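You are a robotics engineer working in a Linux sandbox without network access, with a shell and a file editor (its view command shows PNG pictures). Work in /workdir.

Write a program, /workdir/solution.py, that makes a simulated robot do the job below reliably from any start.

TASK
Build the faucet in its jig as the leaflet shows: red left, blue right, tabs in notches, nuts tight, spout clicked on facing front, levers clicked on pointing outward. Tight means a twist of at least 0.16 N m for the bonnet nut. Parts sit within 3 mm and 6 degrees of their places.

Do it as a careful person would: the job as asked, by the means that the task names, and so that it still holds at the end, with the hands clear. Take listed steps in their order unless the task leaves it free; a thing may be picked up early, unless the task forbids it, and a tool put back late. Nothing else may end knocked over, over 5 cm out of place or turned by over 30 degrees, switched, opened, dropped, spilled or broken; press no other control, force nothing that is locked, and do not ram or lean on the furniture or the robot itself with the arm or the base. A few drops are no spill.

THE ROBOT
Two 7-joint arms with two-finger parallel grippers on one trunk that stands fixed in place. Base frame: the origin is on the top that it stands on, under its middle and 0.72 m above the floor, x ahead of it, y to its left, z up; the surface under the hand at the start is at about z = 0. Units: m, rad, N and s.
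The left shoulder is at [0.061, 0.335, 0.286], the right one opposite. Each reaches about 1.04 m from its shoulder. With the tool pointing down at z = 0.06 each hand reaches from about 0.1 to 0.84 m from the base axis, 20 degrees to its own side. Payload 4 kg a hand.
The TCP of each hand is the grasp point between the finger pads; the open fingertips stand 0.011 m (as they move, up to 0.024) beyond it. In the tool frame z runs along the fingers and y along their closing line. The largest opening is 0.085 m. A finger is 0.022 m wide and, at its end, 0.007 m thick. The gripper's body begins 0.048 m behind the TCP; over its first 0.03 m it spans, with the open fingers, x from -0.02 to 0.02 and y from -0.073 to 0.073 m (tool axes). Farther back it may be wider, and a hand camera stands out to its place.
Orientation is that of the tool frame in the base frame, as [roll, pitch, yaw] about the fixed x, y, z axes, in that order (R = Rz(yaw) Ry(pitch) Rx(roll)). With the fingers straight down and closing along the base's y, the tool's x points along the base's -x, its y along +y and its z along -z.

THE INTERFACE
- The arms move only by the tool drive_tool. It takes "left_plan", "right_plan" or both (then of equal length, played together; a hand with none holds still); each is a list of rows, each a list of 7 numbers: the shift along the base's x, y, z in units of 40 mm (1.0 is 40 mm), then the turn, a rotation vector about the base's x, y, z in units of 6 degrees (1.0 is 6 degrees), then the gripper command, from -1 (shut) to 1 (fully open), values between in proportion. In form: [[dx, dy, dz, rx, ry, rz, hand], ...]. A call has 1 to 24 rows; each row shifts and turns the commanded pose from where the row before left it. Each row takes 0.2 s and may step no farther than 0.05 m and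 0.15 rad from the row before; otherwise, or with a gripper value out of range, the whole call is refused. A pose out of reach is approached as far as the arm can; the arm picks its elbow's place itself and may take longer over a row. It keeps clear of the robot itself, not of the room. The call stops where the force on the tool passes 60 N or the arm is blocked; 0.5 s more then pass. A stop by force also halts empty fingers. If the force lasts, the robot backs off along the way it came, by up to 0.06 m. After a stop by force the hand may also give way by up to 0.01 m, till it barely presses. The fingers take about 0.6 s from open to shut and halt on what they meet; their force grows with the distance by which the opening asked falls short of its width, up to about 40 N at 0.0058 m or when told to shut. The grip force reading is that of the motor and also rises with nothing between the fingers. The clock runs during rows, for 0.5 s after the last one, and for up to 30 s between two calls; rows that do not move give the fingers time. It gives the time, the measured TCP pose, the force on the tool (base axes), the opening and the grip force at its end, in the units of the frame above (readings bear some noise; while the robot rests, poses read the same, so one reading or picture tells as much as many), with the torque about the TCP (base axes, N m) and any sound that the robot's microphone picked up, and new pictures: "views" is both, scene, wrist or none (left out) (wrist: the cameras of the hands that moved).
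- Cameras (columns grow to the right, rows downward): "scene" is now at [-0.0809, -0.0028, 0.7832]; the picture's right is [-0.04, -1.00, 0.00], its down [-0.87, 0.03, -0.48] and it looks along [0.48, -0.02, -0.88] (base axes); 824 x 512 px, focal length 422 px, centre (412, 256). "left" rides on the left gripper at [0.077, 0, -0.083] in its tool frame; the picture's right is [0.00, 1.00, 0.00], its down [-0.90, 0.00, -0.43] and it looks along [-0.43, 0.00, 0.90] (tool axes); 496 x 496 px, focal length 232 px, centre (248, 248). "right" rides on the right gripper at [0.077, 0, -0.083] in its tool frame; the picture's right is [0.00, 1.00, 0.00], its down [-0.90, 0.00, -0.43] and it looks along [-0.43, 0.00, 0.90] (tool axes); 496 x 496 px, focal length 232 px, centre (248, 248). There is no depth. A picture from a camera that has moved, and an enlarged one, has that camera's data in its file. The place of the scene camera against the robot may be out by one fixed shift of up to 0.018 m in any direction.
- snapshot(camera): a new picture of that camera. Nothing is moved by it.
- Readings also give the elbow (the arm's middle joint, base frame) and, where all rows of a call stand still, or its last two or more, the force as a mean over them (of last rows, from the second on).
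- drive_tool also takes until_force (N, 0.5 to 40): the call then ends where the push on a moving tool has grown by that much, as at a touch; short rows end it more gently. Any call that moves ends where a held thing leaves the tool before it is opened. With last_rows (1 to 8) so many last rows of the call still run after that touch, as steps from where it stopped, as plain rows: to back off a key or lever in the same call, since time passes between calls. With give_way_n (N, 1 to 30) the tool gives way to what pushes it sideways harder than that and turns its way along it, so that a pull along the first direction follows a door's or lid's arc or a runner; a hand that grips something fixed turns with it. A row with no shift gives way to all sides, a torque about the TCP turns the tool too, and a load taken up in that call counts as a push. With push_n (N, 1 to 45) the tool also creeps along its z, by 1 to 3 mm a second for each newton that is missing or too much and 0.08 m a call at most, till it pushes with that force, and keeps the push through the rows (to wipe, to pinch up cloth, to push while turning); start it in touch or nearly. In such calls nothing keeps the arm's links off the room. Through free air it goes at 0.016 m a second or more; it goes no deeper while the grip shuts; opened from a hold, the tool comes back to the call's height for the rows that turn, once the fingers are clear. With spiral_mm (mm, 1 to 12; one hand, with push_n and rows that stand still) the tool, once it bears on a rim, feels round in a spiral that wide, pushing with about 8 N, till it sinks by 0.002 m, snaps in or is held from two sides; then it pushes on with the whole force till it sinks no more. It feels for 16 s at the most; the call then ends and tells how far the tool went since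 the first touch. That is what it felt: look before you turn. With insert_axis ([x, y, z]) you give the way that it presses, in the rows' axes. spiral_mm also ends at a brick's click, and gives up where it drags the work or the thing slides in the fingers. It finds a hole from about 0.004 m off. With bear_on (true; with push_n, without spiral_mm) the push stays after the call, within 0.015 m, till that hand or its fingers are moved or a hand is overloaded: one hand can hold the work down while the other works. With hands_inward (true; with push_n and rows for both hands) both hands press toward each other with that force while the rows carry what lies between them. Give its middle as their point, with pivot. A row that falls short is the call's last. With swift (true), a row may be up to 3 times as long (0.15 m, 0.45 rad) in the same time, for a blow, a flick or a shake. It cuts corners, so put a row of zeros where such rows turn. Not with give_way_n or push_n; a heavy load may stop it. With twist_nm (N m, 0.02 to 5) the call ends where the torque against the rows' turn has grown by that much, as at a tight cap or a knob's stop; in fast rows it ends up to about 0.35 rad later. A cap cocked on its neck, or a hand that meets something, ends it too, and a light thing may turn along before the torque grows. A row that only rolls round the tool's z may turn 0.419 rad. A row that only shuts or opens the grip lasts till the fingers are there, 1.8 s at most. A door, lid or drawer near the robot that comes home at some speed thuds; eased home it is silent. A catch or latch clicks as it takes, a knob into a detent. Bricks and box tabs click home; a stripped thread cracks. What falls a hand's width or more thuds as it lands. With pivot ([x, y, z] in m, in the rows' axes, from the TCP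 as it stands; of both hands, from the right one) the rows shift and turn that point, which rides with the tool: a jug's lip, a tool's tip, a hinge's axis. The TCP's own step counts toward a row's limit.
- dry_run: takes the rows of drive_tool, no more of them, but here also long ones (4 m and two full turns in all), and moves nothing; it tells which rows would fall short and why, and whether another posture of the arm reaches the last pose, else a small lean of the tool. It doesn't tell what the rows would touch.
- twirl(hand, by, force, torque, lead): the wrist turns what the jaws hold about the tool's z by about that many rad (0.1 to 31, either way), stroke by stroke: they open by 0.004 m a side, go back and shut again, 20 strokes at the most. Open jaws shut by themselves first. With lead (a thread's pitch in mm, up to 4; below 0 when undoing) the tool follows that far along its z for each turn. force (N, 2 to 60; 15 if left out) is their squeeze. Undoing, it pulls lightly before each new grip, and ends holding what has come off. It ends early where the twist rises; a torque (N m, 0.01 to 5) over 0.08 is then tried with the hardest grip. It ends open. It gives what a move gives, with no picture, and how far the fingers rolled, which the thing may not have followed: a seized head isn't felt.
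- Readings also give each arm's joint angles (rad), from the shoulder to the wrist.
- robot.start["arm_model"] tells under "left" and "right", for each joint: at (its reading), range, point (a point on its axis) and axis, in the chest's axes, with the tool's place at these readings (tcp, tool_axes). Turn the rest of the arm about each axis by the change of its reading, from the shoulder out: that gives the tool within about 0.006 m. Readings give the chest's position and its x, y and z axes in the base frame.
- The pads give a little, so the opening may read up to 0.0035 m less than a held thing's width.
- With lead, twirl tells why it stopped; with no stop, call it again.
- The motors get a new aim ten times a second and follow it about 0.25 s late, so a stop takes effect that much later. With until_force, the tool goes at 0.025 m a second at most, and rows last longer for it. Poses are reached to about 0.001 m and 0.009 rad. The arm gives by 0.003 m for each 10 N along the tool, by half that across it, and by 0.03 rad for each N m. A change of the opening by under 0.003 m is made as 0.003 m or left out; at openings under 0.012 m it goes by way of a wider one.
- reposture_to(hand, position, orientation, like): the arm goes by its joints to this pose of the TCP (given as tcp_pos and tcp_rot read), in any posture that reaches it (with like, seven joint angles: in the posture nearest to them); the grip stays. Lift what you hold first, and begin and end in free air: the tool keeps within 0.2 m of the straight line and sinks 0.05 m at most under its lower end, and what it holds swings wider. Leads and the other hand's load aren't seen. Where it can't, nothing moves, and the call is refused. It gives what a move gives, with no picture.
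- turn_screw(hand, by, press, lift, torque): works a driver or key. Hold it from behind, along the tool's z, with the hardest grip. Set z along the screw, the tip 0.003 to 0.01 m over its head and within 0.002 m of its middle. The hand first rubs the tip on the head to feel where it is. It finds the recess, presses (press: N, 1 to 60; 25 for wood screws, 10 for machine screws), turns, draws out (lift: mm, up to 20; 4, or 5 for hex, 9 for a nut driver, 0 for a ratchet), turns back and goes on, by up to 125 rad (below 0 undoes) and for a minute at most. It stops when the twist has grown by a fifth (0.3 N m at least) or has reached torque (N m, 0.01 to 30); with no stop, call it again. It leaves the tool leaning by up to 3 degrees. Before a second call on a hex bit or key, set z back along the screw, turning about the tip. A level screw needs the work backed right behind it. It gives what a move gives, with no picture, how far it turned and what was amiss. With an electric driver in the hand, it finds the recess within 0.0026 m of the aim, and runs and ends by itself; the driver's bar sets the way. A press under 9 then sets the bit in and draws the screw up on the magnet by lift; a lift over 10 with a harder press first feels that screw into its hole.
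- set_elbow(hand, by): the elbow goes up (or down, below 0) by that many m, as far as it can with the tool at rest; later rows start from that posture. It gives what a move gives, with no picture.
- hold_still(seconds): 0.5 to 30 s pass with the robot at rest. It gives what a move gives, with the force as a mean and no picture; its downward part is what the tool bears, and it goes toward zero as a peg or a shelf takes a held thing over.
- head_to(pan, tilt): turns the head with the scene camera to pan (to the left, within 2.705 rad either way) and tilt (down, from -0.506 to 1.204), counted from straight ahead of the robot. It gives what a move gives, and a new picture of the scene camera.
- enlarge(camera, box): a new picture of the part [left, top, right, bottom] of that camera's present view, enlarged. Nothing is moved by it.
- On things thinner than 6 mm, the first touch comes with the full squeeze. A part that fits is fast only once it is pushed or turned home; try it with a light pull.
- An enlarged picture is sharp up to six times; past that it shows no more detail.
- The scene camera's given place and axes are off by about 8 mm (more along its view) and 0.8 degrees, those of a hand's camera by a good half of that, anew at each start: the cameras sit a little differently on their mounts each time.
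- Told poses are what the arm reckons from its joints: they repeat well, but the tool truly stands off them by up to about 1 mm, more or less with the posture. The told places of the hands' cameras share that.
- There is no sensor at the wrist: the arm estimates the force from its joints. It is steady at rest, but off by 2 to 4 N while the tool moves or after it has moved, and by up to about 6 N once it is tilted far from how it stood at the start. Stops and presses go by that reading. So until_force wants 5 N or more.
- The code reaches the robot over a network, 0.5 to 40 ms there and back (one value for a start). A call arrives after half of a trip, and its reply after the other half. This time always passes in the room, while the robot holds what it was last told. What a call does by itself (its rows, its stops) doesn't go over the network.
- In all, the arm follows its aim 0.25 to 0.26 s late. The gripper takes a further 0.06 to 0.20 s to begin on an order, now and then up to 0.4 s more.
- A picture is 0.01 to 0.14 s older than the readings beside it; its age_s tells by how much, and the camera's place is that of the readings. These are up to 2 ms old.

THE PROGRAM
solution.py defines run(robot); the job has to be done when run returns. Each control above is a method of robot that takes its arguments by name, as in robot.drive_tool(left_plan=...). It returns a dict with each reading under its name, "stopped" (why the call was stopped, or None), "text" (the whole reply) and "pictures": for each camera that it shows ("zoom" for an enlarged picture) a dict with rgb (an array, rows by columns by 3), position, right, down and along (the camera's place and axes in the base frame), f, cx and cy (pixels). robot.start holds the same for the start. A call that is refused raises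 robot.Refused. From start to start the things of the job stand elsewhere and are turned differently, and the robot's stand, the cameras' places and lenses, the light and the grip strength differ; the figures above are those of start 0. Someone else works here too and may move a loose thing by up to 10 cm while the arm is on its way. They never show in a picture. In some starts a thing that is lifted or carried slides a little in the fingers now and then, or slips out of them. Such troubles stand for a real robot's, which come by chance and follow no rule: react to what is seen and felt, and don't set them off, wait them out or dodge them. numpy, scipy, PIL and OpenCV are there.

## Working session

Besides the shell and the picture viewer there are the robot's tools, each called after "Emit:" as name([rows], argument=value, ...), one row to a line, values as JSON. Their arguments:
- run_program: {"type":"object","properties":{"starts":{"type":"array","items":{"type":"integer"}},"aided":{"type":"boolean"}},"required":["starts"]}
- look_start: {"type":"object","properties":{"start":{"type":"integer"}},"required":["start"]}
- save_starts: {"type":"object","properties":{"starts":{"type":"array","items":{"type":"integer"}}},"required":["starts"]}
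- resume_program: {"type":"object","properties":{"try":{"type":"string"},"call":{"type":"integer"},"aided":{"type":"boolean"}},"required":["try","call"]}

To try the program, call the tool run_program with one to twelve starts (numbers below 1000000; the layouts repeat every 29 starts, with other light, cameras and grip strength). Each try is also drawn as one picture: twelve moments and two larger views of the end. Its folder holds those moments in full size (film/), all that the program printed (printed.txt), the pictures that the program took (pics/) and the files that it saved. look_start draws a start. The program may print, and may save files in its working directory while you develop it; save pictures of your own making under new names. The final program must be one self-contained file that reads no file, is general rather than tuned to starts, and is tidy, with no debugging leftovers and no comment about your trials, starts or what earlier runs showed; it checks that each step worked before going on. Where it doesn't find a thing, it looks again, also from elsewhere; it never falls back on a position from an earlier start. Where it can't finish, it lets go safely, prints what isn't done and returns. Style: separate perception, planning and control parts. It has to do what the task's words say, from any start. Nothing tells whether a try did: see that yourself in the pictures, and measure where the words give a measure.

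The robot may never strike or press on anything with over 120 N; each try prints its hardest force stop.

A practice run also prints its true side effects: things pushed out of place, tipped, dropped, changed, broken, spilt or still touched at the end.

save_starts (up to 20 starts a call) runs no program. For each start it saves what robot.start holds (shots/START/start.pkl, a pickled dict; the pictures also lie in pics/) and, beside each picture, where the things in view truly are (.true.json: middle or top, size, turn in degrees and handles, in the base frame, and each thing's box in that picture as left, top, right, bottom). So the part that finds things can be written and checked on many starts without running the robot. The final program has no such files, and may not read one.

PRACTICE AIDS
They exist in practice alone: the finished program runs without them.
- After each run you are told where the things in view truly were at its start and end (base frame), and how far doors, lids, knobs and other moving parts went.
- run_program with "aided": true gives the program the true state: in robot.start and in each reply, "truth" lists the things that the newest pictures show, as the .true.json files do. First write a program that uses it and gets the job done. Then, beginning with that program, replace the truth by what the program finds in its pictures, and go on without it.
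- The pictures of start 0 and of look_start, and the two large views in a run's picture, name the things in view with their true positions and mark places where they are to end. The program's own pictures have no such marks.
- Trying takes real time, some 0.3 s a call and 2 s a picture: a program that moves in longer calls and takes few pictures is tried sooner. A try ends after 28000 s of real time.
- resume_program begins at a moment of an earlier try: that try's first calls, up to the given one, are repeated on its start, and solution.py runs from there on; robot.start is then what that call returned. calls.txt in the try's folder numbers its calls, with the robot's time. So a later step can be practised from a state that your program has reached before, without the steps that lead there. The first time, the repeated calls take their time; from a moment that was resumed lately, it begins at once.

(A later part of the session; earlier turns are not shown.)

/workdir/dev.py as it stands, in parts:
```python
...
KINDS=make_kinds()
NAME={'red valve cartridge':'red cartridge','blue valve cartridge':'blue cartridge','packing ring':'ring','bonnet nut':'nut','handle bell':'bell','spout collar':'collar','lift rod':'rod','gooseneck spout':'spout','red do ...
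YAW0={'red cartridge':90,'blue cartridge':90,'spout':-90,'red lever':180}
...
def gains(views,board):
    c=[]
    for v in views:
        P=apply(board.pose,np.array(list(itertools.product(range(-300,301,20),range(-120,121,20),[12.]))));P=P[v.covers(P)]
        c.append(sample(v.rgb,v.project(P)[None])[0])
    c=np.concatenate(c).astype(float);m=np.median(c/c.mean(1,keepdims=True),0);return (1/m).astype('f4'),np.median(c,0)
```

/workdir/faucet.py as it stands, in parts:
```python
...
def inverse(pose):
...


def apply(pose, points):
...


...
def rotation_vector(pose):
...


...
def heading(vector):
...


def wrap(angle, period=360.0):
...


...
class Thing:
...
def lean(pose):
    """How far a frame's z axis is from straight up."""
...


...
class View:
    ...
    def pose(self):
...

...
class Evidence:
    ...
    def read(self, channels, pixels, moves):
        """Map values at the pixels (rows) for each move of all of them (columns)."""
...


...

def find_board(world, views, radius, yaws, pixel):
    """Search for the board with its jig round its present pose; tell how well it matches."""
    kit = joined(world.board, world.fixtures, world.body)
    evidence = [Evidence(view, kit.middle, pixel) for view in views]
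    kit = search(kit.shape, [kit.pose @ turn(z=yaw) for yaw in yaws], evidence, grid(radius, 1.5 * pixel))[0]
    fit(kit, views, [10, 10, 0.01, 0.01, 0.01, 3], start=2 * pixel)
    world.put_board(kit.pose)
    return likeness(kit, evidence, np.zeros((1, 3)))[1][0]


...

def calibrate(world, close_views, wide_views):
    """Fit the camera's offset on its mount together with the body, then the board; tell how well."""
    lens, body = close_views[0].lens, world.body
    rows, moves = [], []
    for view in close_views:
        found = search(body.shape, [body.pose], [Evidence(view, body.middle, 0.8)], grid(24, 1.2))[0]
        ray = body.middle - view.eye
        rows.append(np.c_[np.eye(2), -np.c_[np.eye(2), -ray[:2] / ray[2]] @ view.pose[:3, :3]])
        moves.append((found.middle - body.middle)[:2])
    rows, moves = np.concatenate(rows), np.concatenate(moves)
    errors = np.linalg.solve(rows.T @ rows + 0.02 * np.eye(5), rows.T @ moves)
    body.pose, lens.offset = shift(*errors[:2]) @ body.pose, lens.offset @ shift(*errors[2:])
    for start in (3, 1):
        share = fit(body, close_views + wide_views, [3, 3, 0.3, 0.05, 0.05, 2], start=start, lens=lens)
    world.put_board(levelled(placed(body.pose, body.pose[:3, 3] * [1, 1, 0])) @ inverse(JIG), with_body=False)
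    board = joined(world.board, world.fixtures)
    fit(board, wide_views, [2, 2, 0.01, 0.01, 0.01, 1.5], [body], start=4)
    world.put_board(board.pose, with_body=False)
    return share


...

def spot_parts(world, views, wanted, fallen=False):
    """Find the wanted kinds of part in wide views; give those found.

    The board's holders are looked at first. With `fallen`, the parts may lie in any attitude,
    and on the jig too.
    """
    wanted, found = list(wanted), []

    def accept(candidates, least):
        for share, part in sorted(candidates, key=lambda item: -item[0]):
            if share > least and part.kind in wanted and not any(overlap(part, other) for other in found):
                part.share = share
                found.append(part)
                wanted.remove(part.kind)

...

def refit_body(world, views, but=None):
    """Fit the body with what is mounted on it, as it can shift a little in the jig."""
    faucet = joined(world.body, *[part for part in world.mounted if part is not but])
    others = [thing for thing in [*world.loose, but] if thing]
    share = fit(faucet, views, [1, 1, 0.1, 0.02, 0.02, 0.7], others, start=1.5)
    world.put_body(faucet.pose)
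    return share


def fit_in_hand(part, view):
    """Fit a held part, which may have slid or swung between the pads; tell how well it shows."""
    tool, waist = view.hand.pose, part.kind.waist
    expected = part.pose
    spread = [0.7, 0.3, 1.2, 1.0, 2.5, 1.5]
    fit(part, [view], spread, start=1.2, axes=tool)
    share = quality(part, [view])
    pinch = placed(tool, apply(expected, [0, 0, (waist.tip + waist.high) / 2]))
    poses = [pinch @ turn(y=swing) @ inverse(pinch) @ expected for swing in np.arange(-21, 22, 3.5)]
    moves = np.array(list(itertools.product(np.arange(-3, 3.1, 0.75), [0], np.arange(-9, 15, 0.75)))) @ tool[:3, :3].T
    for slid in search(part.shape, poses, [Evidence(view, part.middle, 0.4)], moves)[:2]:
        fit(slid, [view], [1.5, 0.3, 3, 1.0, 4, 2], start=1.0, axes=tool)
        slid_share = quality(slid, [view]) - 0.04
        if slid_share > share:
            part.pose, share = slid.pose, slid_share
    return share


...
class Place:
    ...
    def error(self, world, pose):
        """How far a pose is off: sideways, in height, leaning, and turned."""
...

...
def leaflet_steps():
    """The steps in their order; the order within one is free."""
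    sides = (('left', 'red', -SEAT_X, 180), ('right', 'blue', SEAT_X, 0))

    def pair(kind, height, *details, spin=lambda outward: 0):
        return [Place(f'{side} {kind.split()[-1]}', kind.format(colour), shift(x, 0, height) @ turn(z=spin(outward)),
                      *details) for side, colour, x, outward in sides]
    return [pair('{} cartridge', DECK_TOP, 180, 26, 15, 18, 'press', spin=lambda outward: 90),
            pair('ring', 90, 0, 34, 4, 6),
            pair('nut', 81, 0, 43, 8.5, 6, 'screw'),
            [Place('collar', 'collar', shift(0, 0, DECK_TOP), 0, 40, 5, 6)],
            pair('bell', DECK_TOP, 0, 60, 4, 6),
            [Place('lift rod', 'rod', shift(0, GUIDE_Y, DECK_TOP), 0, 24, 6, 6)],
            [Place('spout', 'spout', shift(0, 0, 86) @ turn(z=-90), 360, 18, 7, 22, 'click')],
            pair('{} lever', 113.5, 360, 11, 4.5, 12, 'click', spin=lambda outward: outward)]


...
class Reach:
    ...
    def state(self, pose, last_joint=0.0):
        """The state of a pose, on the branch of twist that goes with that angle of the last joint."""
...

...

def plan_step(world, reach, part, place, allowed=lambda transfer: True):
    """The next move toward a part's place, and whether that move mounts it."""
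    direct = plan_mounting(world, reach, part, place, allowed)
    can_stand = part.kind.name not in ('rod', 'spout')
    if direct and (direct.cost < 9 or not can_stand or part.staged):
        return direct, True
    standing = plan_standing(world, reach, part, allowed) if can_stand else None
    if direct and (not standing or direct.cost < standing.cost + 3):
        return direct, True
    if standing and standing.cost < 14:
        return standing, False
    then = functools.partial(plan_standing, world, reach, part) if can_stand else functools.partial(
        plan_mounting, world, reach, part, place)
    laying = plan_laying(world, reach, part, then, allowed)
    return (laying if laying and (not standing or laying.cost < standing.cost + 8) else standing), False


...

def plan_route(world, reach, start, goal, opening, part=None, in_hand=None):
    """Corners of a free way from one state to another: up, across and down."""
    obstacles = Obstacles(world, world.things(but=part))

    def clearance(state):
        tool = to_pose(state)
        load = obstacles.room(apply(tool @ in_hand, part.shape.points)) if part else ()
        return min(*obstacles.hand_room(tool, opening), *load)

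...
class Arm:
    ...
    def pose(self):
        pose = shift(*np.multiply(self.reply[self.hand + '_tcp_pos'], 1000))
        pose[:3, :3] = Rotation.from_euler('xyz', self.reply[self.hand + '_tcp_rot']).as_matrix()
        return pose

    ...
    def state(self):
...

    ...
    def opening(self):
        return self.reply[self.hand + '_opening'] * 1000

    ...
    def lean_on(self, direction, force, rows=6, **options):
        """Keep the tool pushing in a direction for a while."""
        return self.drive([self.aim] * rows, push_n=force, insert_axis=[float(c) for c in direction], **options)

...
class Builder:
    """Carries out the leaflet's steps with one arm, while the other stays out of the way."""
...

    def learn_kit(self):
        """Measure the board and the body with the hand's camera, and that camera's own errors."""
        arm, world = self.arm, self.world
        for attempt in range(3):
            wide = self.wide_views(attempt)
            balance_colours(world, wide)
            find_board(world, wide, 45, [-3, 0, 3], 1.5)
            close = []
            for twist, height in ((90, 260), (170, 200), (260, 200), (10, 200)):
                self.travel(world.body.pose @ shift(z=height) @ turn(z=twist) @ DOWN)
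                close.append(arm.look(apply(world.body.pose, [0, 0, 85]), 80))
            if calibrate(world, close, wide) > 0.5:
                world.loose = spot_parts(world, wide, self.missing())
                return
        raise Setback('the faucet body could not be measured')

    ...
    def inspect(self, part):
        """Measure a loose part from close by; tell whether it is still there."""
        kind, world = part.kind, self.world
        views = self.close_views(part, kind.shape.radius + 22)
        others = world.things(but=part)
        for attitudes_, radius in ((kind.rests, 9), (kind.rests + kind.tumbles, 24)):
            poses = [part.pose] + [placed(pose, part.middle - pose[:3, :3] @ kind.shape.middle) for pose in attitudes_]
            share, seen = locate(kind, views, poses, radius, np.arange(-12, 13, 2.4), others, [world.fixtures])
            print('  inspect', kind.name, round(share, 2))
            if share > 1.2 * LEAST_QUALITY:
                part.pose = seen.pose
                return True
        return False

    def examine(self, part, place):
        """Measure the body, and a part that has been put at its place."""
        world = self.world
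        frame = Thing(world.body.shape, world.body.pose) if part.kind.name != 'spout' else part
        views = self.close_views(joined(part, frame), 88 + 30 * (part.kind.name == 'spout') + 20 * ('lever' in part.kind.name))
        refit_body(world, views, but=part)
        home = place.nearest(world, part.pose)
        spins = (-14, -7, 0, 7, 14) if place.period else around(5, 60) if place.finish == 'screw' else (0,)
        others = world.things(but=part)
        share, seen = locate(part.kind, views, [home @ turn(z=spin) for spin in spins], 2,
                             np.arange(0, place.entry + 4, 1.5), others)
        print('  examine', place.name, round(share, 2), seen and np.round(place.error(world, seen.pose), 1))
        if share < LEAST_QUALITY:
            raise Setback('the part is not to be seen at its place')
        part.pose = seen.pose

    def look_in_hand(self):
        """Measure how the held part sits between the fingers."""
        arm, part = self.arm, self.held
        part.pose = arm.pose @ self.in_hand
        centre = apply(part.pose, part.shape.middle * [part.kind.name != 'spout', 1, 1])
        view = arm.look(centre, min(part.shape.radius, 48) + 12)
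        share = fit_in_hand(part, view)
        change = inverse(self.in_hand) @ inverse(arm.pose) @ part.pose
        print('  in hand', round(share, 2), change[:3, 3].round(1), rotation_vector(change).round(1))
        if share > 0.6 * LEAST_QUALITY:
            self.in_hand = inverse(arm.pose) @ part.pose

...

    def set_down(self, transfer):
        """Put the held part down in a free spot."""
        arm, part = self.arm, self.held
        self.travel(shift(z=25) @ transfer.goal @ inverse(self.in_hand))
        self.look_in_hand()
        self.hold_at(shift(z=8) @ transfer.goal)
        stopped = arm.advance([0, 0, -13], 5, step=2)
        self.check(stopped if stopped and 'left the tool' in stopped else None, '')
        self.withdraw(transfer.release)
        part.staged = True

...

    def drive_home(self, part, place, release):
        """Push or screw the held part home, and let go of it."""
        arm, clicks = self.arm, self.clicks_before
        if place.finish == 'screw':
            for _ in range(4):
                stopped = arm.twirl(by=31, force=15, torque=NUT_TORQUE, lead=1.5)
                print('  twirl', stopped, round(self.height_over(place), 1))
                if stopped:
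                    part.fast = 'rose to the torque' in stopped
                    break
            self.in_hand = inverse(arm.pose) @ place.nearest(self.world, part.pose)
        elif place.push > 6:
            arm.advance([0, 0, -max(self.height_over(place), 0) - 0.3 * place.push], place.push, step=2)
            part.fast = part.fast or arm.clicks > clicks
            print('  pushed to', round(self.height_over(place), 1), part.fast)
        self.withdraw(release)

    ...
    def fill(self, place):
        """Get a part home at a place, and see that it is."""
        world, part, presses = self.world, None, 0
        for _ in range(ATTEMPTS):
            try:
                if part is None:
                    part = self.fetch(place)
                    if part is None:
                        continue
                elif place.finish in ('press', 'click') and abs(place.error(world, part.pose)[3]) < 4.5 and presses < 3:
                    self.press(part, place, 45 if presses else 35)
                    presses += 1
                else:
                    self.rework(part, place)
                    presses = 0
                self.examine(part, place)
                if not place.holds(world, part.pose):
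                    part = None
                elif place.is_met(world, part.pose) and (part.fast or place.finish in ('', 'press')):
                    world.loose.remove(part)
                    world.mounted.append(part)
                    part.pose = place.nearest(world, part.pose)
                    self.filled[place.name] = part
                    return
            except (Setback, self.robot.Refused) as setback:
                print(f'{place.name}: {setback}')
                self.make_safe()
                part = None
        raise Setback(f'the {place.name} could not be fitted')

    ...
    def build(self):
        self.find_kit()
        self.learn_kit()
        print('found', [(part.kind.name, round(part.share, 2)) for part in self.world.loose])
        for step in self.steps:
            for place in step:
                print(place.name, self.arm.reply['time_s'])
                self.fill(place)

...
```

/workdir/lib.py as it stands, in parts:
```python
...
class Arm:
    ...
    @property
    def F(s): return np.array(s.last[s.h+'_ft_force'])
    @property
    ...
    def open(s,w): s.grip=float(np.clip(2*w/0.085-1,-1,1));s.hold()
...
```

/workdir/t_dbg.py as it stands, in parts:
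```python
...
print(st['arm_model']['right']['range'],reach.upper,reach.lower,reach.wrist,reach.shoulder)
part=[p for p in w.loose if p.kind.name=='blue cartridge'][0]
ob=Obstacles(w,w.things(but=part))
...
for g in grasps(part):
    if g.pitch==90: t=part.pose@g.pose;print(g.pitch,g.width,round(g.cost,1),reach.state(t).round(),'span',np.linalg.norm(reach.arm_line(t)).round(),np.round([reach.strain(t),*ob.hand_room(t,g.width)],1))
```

```bash
cd /workdir && export OPENBLAS_NUM_THREADS=1 && sed -i 's/if g.pitch==90: t/if g.width>50: t/' t_dbg.py && python t_dbg.py | tail -n +6 | head -30
```

```text
90 60.00000000000001 4.0 [ 13. -81.  20.   0.   0.  90.] span 261.0 [ inf -1.9  1.4]
90 60.00000000000001 4.0 [ 13. -81.  20.   0.   0. -90.] span 261.0 [  0.  -31.    1.4]
90 60.00000000000001 4.5 [ 13. -83.  20.  10.   0.  90.] span 206.0 [ inf  8.  -0.4]
90 60.00000000000001 4.5 [ 13. -79.  20. -10.   0.  90.] span 315.0 [  inf -31.   -0.4]
90 60.00000000000001 4.5 [ 13. -83.  20.  10.   0. -90.] span 206.0 [  inf -29.   -0.4]
90 60.00000000000001 4.5 [ 13. -79.  20. -10.   0. -90.] span 315.0 [  0.  -31.   -0.4]
90 60.00000000000001 4.8 [ 13. -81.  23.   0.   0.  90.] span 261.0 [ inf -1.9  3.9]
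90 60.00000000000001 4.8 [ 13. -81.  23.   0.   0. -90.] span 261.0 [  0.  -31.    3.9]
90 60.00000000000001 5.0 [ 13. -85.  19.  20.   0.  90.] span 152.0 [inf  8. -2.]
90 60.00000000000001 5.0 [ 13. -77.  19. -20.   0.  90.] span 367.0 [ inf -31.  -2.]
90 60.00000000000001 5.0 [ 13. -85.  19.  20.   0. -90.] span 152.0 [ inf -8.6 -2. ]
90 60.00000000000001 5.0 [ 13. -77.  19. -20.   0. -90.] span 367.0 [  0. -31.  -2.]
90 60.00000000000001 5.3 [ 13. -84.  22.  10.   0.  90.] span 206.0 [inf 8.  2.1]
90 60.00000000000001 5.3 [ 13. -78.  22. -10.   0.  90.] span 316.0 [  inf -31.    2.1]
90 60.00000000000001 5.3 [ 13. -84.  22.  10.   0. -90.] span 206.0 [  inf -28.6   2.1]
90 60.00000000000001 5.3 [ 13. -78.  22. -10.   0. -90.] span 316.0 [  0.  -31.    2.1]
90 60.00000000000001 5.5 [ 13. -87.  18.  30.   0.  90.] span 102.0 [  inf -18.1  -3.3]
90 60.00000000000001 5.5 [ 13. -75.  18. -30.   0.  90.] span 417.0 [  inf -31.   -3.3]
90 60.00000000000001 5.5 [ 13. -87.  18.  30.   0. -90.] span 102.0 [  inf -18.1  -3.3]
90 60.00000000000001 5.5 [ 13. -75.  18. -30.   0. -90.] span 417.0 [  0.  -31.   -3.3]
90 60.00000000000001 5.8 [ 13. -86.  22.  20.   0.  90.] span 151.0 [inf 8.  0.4]
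90 60.00000000000001 5.8 [ 13. -76.  22. -20.   0.  90.] span 368.0 [  inf -31.    0.4]
90 60.00000000000001 5.8 [ 13. -86.  22.  20.   0. -90.] span 151.0 [ inf -8.6  0.4]
90 60.00000000000001 5.8 [ 13. -76.  22. -20.   0. -90.] span 368.0 [  0.  -31.    0.4]
90 60.00000000000001 6.3 [ 13. -89.  21.  30.   0.  90.] span 101.0 [  inf -18.1  -1.1]
90 60.00000000000001 6.3 [ 13. -74.  21. -30.   0.  90.] span 418.0 [  inf -31.   -1.1]
90 60.00000000000001 6.3 [ 13. -89.  21.  30.   0. -90.] span 101.0 [  inf -18.1  -1.1]
90 60.00000000000001 6.3 [ 13. -74.  21. -30.   0. -90.] span 418.0 [  0.  -31.   -1.1]
```

```bash
cd /workdir && df -h . | tail -1; du -sh runs; ls runs/018_start0 runs/018_start0/pics | head -30; head -c 600 runs/018_start0/calls.txt; cat solution.py | head -70
```

```text
/dev/vda        252G  1.9G   80G   3% /
306M	runs
runs/018_start0:
calls.txt
film.png
printed.txt
rec.pkl
solution.py
1 3.6 s drive_tool
2 5.3 s drive_tool
3 6.3 s head_to
4 9.6 s drive_tool
5 9.6 s enlarge
6 12.1 s drive_tool
7 12.1 s enlarge
8 14.0 s drive_tool
9 14.0 s enlarge
10 17.9 s drive_tool
11 17.9 s enlarge
12 21.1 s drive_tool
13 21.1 s enlarge
14 24.2 s drive_tool
15 24.2 s enlarge
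16 27.4 s drive_tool
17 27.4 s enlarge
18 29.5 s drive_tool
19 29.5 s enlarge
20 30.4 s drive_tool
21 30.5 s enlarge
22 31.4 s drive_tool
23 31.4 s enlarge
24 32.4 s drive_tool
25 32.4 s enlarge
26 33.1 s drive_tool
27 33.2 s enlarge
28 34.1 s drive_tool
29 34.8 s drive_tool
30 34.8 s enlarge
31 35.6 s drive_tool
32 35import sys; sys.path.insert(0,'/workdir')
from lib import *
import lib
def run(robot):
    T=robot.start['truth'];b=[t for t in T if 'board' in t['name']][0]
    s=1 if abs(b['yaw'])>90 else -1
    A=Arm(robot,'left' if s>0 else 'right');O=Arm(robot,'right' if s>0 else 'left')
    O.move([0.35,-s*0.4,0.42]);A.move([0.35,s*0.35,0.35])
    r=robot.head_to(pan=0,tilt=1.05);z=r['pictures']['scene'];z.update(tag='scene',truth=r['truth']);REC.append(z)
    T=r['truth']
    for x in (0.17,0.4,0.63):
        A.move([x,s*0.107,0.3 if x<0.6 else 0.26],s*d(90));r=robot.enlarge(camera=A.h,box=[124,14,372,262])
        z=r['pictures']['zoom'];z.update(tag='survey',tp=A.p,tR=A.R,hand=A.h,opening=.085,truth=r['truth']);REC.append(z)
    body=[t for t in T if 'body' in t['name']][0]['centre']
    for yaw,dz in ((0,0),(90,0),(180,0),(90,0.12)):
        A.move([body[0],body[1],0.2+dz],s*d(yaw));A.rec('cal',[*body[:2],0.085],0.075)
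    sh=np.array([0.061,s*0.335])
    def clamp(p):
        v=np.array(p[:2])-sh;n=np.linalg.norm(v);p=sh+v*min(1,0.66/n);p[0]=max(p[0],0.17);return [*p,0.2]
    for t in sorted(T,key=lambda t:t['centre'][0]):
        if t['name'] in('leaflet','faucet body','faucet parts board'): continue
        c=np.array(t['centre']);h=max(t['size'])/2+0.018
        for off in ([-0.04,s*0.07,0],[0.04,s*0.03,0]):
            A.move(clamp(c+off),s*d(90));A.rec(t['name'],c,h)
    def find(name,near):
        c=[t for t in robot.snapshot(camera=A.h)['truth'] if t['name']==name]
        return min(c,key=lambda t:np.linalg.norm(np.array(t['centre'])-near)) if c else None
    log=[]
    for t in T:
        g={'bonnet nut':(0.028,.045),'handle bell':(0.0375,.06),'spout collar':(0.026,.045),'red valve cartridge':(.058,.03),'blue valve cartridge':(.058,.03)}.get(t['name'])
        if not g or t['tilt']>3 or np.linalg.norm(np.array(t['centre'][:2])-sh)>0.69 or t['centre'][0]<0.15: continue
        c=np.array(t['centre'])
        if abs(c[0]-body[0])<0.11 and abs(c[1]-body[1])<0.11: continue
        if any(0<np.linalg.norm(np.array(o['centre'][:2])-c[:2])<0.05 for o in T): continue
        yaw=s*d(90)
        if 'nut' in t['name']: yaw=d(t['yaw']+90);yaw+=np.round((s*d(90)-yaw)/d(60))*d(60)
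        p=np.array([*c[:2],t['foot_top_z'][0]+g[0]])
        A.up(0.2);A.move([*p[:2],0.2],yaw,w=g[1]);u=find(t['name'],c)
        if u and u['centre']!=t['centre']: log.append(('moved far',t['name'],t['centre'],u['centre'],u['tilt']));continue
        A.move(p+[0,0,0.05]);u=find(t['name'],c)
        if u and u['centre']!=t['centre']: log.append(('moved near',t['name'],t['centre'],u['centre'],u['tilt']));continue
        A.move(p,step=0.01);A.open(0);o0=None
        for k,q in enumerate((p+[0,0,0.02],[*p[:2],0.2],[body[0],body[1],0.2],[body[0],body[1],0.18],[*p[:2],0.2],p+[0,0,0.02])):
            A.move(q);u=find(t['name'],A.p)
            if k==3: A.inhand('held '+t['name'],0.025,0.04)
            if u is None: log.append(('lost',t['name'],k));break
            o=np.r_[(np.array(u['centre'])-A.p)*1000,u['tilt'],u['yaw']].round(0)
            if A.last['stopped'] or (o0 is not None and np.abs(o-o0)[:4].max()>2): log.append(('slip',t['name'],k,A.last['time_s'],list(o0) if o0 is not None else 0,list(o),A.last['stopped'],extra(A.last)))
            o0=o
            if A.last['stopped']: break
        else: A.move(p,step=0.005,until_force=6)
        A.open(g[1]);A.up(0.2);log.append(t['name'][:8])
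    pickle.dump(REC,open('rec.pkl','wb'))
    print(str(log).replace('np.float64',''))ls: cannot access 'runs/018_start0/pics': No such file or directory
```

```bash
cd /workdir && export OPENBLAS_NUM_THREADS=1 && python - <<'E'
import re
s=open('src/e_control.py').read()
s=s.replace("""            print('  inspect', kind.name, round(share, 2))
""","")
s=s.replace("""        print('  examine', place.name, round(share, 2), seen and np.round(place.error(world, seen.pose), 1))
""","")
s=s.replace("""        change = inverse(self.in_hand) @ inverse(arm.pose) @ part.pose
        print('  in hand', round(share, 2), change[:3, 3].round(1), rotation_vector(change).round(1))
""","")
s=re.sub(r" *print\('  plan'.*\n.*\n","",s)
s=re.sub(r" *print\('  .*\n","",s)
s=re.sub(r" *print\('found'.*\n","",s)
s=s.replace("                print(place.name, self.arm.reply['time_s'])\n","")
open('src/e_control.py','w').write(s)
s=open('src/c_perception.py').read()
s=s.replace("                part.share = share\n","")
open('src/c_perception.py','w').write(s)
E
grep -n "print" src/*.py
cat > tail.py <<'E'


# ---- dev tail ----
import pickle, time, sys, os, traceback
np.set_printoptions(precision=1, suppress=True, linewidth=200)
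_D = dict(depth=0, calls=0, looks=[], truth=None, b=None, t0=time.time(), wait=0.0, f=None, marks=[])
_NAME = {'red cartridge':'red valve cartridge','blue cartridge':'blue valve cartridge','ring':'packing ring','nut':'bonnet nut','bell':'handle bell','collar':'spout collar','rod':'lift rod','spout':'gooseneck spout','red lever':'red dot lever','blue lever':'blue dot lever'}
_YAW0 = {'red cartridge':90,'blue cartridge':90,'spout':-90,'red lever':180}
def _log(*a):
    if _D['f'] is None: _D['f'] = open('log.txt', 'w')
    _D['f'].write('%4d ' % _D['calls'] + ' ' * _D['depth'] + ' '.join(str(round(x, 2)) if isinstance(x, (float, np.floating)) else str(x) for x in a) + '\n'); _D['f'].flush()
def _pp(p): return np.r_[p[:3, 3], lean(p), heading(p[:3, 0])]
def _terr(part, pose=None):
    T = [t for t in _D['truth'] or [] if t['name'] == _NAME[part.kind.name]]
    if not T: return ''
    p = Thing(part.shape, part.pose if pose is None else pose); n = part.kind.name
    t = min(T, key=lambda t: np.linalg.norm(np.array(t['centre']) * 1000 - p.middle))
    per = {'nut':60,'cartridge':180,'lever':360,'spout':360}.get(n.split()[-1])
    yaw = wrap(heading(p.pose[:3, 0]) - t['yaw'] - _YAW0.get(n, 0), per) if per and t['tilt'] < 45 else 0
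    return 'ERR' + str(np.r_[p.middle - np.array(t['centre']) * 1000, lean(p.pose) - t['tilt'], yaw])
class _Proxy:
    def __init__(s, r): s._r = r; s.start = r.start; s.Refused = r.Refused; _D['truth'] = r.start.get('truth')
    def __getattr__(s, n):
        f = getattr(s._r, n)
        def call(**k):
            t = time.time(); _D['calls'] += 1
            try: r = f(**k)
            except Exception as e: _log('REFUSED', n, e); raise
            _D['wait'] += time.time() - t
            if r.get('pictures') and 'truth' in r: _D['truth'] = r['truth']
            if n == 'dry_run': _log('dry_run', r['text'][:300].replace('\n', ' | '))
            elif n != 'enlarge':
                h = k.get('hand') or ('left' if 'left_plan' in k else 'right')
                ex = [l for l in r['text'].splitlines() if l.startswith('heard') or 'reach' in l or 'felt' in l or 'note' in l]
                if r.get('stopped') or ex or len(k) > 1:
                    _log('.', n, {a: b for a, b in k.items() if 'plan' not in a and a not in ('hand', 'insert_axis')}, 't', r['time_s'], np.array(r[h + '_tcp_pos']) * 1000, 'F', np.array(r[h + '_ft_force']), 'w', r[h + '_opening'] * 1000, str(r.get('stopped'))[:70], [e[:150] for e in ex] or '')
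            return r
        return call
def _wrap(owner, name, before=None, after=None):
    f = getattr(owner, name) if owner else globals()[name]
    def g(*a, **k):
        if before: _log(name, *before(*a, **k))
        _D['depth'] += bool(before); t = time.process_time()
        try: r = f(*a, **k)
        except Setback as e:
            if not getattr(e, 'seen', 0): e.seen = 1; _log('SETBACK', name, e)
            raise
        finally: _D['depth'] -= bool(before)
        if after:
            x = after(r, *a, **k)
            if x is not None: _log('<' + name, *x, '(%.1fs)' % (time.process_time() - t) if time.process_time() - t > 1 else '')
        return r
    setattr(owner, name, g) if owner else globals().__setitem__(name, g)
def _snap(b):
    w = b.world
    return dict(board=w.board.pose.copy(), body=w.body.pose.copy(), loose=[(p.kind.name, p.pose.copy()) for p in w.loose], mounted=[(p.kind.name, p.pose.copy()) for p in w.mounted],
                held=b.held and (b.held.kind.name, b.in_hand.copy()), offset=b.arm.lens.offset.copy(), gains=b.arm.lens.gains.copy(), hand=b.arm.hand, filled=list(b.filled), calls=_D['calls'])
def _look(v, arm, *a, **k):
    tag = [f.name for f in traceback.extract_stack() if f.name not in ('g', '_look')][-4:]
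    _D['looks'].append(dict(png=cv2.imencode('.png', v.rgb, [16, 1])[1], told=v.told, focal=v.focal, centre=v.centre, tool=arm.pose, opening=arm.opening, tag=tag, truth=_D['truth'], **_snap(_D['b'])))
    return [len(_D['looks']) - 1, arm.state]
_wrap(Arm, 'look', after=_look)
_init = Builder.__init__
def _binit(s, r): _init(s, r); _D['b'] = s
Builder.__init__ = _binit
def _mark(b, place): _D['marks'].append(_snap(b)); return [place.name, '=' * 20, 't', b.arm.reply['time_s'], 'cpu', time.process_time(), 'wait', _D['wait']]
_wrap(Builder, 'fill', before=_mark)
for _n in ('survey', 'inspect', 'examine', 'take', 'set_down', 'insert', 'drive_home', 'press', 'rework', 'make_safe', 'learn_kit', 'review'):
    if hasattr(Builder, _n): _wrap(Builder, _n, before=lambda *a, **k: [])
_wrap(Builder, 'take', after=lambda r, b, p, g, o: ['opening', b.arm.opening, 'of', g.width])
_wrap(Builder, 'examine', after=lambda r, b, p, pl: ['off place', np.array(pl.error(b.world, p.pose)), 'fast', p.fast, _terr(p)])
_wrap(Builder, 'push_on', after=lambda r, b, pl, *a: ['at', np.array(pl.error(b.world, b.arm.pose @ b.in_hand))])
_wrap(Builder, 'hold_at', after=lambda r, b, pose: ['miss', (b.arm.pose @ b.in_hand - pose)[:3, 3], rotation_vector(b.arm.pose @ b.in_hand @ inverse(pose))])
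_wrap(None, 'locate', after=lambda r, kind, views, *a, **k: [kind.name, r[0], *([_pp(r[1].pose), _terr(r[1])] if r[1] else [])])
_wrap(None, 'find_board', after=lambda r, w, *a: [r, _pp(w.board.pose)])
_wrap(None, 'calibrate', after=lambda r, w, c, *a: [r, _pp(w.body.pose), _pp(w.board.pose), c[0].lens.offset[:3, 3], rotation_vector(c[0].lens.offset)])
_wrap(None, 'refit_body', after=lambda r, w, *a, **k: [r, _pp(w.body.pose)])
_wrap(None, 'spot_parts', before=lambda *a, **k: [], after=lambda r, *a, **k: [[p.kind.name for p in r]])
_wrap(None, 'quality', after=lambda r, p, *a, **k: [r, _pp(p.pose), _terr(p) if isinstance(p, Part) else ''] if sys._getframe(2).f_code.co_name != 'fit_in_hand' else None)
def _fih(r, p, v, *a):
    c = inverse(v.hand.pose) @ p.pose @ inverse(_D['b'].in_hand); o = _D['b'].in_hand[:3, 3]
    return [r, 'change', apply(c, o) - o, rotation_vector(c), _terr(p)]
_wrap(None, 'fit_in_hand', after=_fih)
def _ps(r, w, reach, p, *a):
    t = r[0]
    return ['mounts', r[1], 'cost', t.cost, 'pitch', t.grasp.pitch, 'open', t.opening, t.release, reach.state(p.pose @ t.grasp.pose), reach.state(t.goal @ t.grasp.pose)] if t else ['NONE']
_wrap(None, 'plan_step', after=_ps)
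_wrap(None, 'plan_route', after=lambda r, *a: None if r is not None else ['NONE', a[2], a[3]])
_run = run
def run(robot):
    try:
        if os.path.exists('/workdir/hook.py'): exec(open('/workdir/hook.py').read(), globals())
        _run(_Proxy(robot))
    except Exception: _log(traceback.format_exc()); print(traceback.format_exc()[-600:])
    finally:
        _log('END cpu', time.process_time(), 'wait', _D['wait'], 'real', time.time() - _D['t0'])
        pickle.dump(dict(looks=_D['looks'], marks=_D['marks']), open('looks.pkl', 'wb'))
E
cat > build.sh <<'E'
#!/bin/sh
# ./build.sh: faucet.py and a dev solution.py; ./build.sh final: the clean solution.py
cd /workdir; cat src/[a-z]_*.py > faucet.py
if [ "$1" = final ]; then cp faucet.py solution.py; else cat faucet.py tail.py > solution.py; fi
E
./build.sh; python -c "import solution"
```

```text
src/e_control.py:467:                print(f'{place.name}: {setback}')
src/e_control.py:502:        print('Not fitted: ' + ', '.join(left) if left else 'The faucet is built.')
src/e_control.py:510:        print(f'Giving up: {setback}')
```

Emit:
run_program(starts=[1], aided=true)

```text
start 1: the program ran to its end; ended at 371 s after 241 calls; force stops 0; side effects: none; picture: runs/019_start1/film.png
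truly, at the start (base frame, m): red valve cartridge middle [0.667, 0.112, 0.042], turned -25.0 degrees; packing ring middle [0.63, 0.082, 0.022], turned 180.0 degrees; handle bell middle [0.265, 0.077, 0.035], turned 180.0 degrees; blue valve cartridge middle [0.564, 0.17, 0.03], turned 106.0 degrees; packing ring middle [0.63, 0.017, 0.022], turned 180.0 degrees; handle bell middle [0.265, -0.008, 0.035], turned 180.0 degrees; spout collar middle [0.538, -0.033, 0.023], turned 106.0 degrees; lift rod middle [0.64, -0.053, 0.051], turned -180.0 degrees; bonnet nut middle [0.713, 0.091, 0.02], turned 19.0 degrees; red dot lever middle [0.135, 0.053, 0.024], turned 90.0 degrees; bonnet nut middle [0.695, 0.012, 0.02], turned 180.0 degrees; blue dot lever middle [0.195, 0.053, 0.024], turned -90.0 degrees; gooseneck spout middle [0.415, -0.058, 0.082], turned -90.0 degrees; faucet body middle [0.42, 0.062, 0.06], turned 180.0 degrees; leaflet middle [0.406, -0.274, 0.133], turned -180.0 degrees; faucet parts board middle [0.42, -0.008, 0.036], turned 180.0 degrees
truly, at the end (base frame, m): red valve cartridge middle [0.471, 0.062, 0.094], turned 2.0 degrees; packing ring middle [0.472, 0.061, 0.092], turned 148.0 degrees; handle bell middle [0.265, 0.077, 0.035], turned 180.0 degrees; blue valve cartridge middle [0.369, 0.061, 0.096], turned 1.0 degrees; packing ring middle [0.369, 0.061, 0.094], turned 159.0 degrees; handle bell middle [0.265, -0.008, 0.035], turned 180.0 degrees; spout collar middle [0.538, -0.033, 0.023], turned 106.0 degrees; lift rod middle [0.64, -0.053, 0.051], turned -180.0 degrees; bonnet nut middle [0.713, 0.091, 0.02], turned 19.0 degrees; red dot lever middle [0.135, 0.053, 0.024], turned 90.0 degrees; bonnet nut middle [0.695, 0.012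, 0.02], turned 180.0 degrees; blue dot lever middle [0.195, 0.053, 0.024], turned -90.0 degrees; gooseneck spout middle [0.415, -0.058, 0.082], turned -90.0 degrees; leaflet middle [0.406, -0.274, 0.133], turned -180.0 degrees
left nut: the fingers cannot get at the part
left nut: the fingers cannot get at the part
left nut: the fingers cannot get at the part
left nut: the fingers cannot get at the part
left nut: the fingers cannot get at the part
left nut: the fingers cannot get at the part
left nut: the fingers cannot get at the part
left nut: the fingers cannot get at the part
left nut: the fingers cannot get at the part
Giving up: the left nut could not be fitted
Not fitted: left nut, right nut, collar, left bell, right bell, lift rod, spout, left lever, right lever
```

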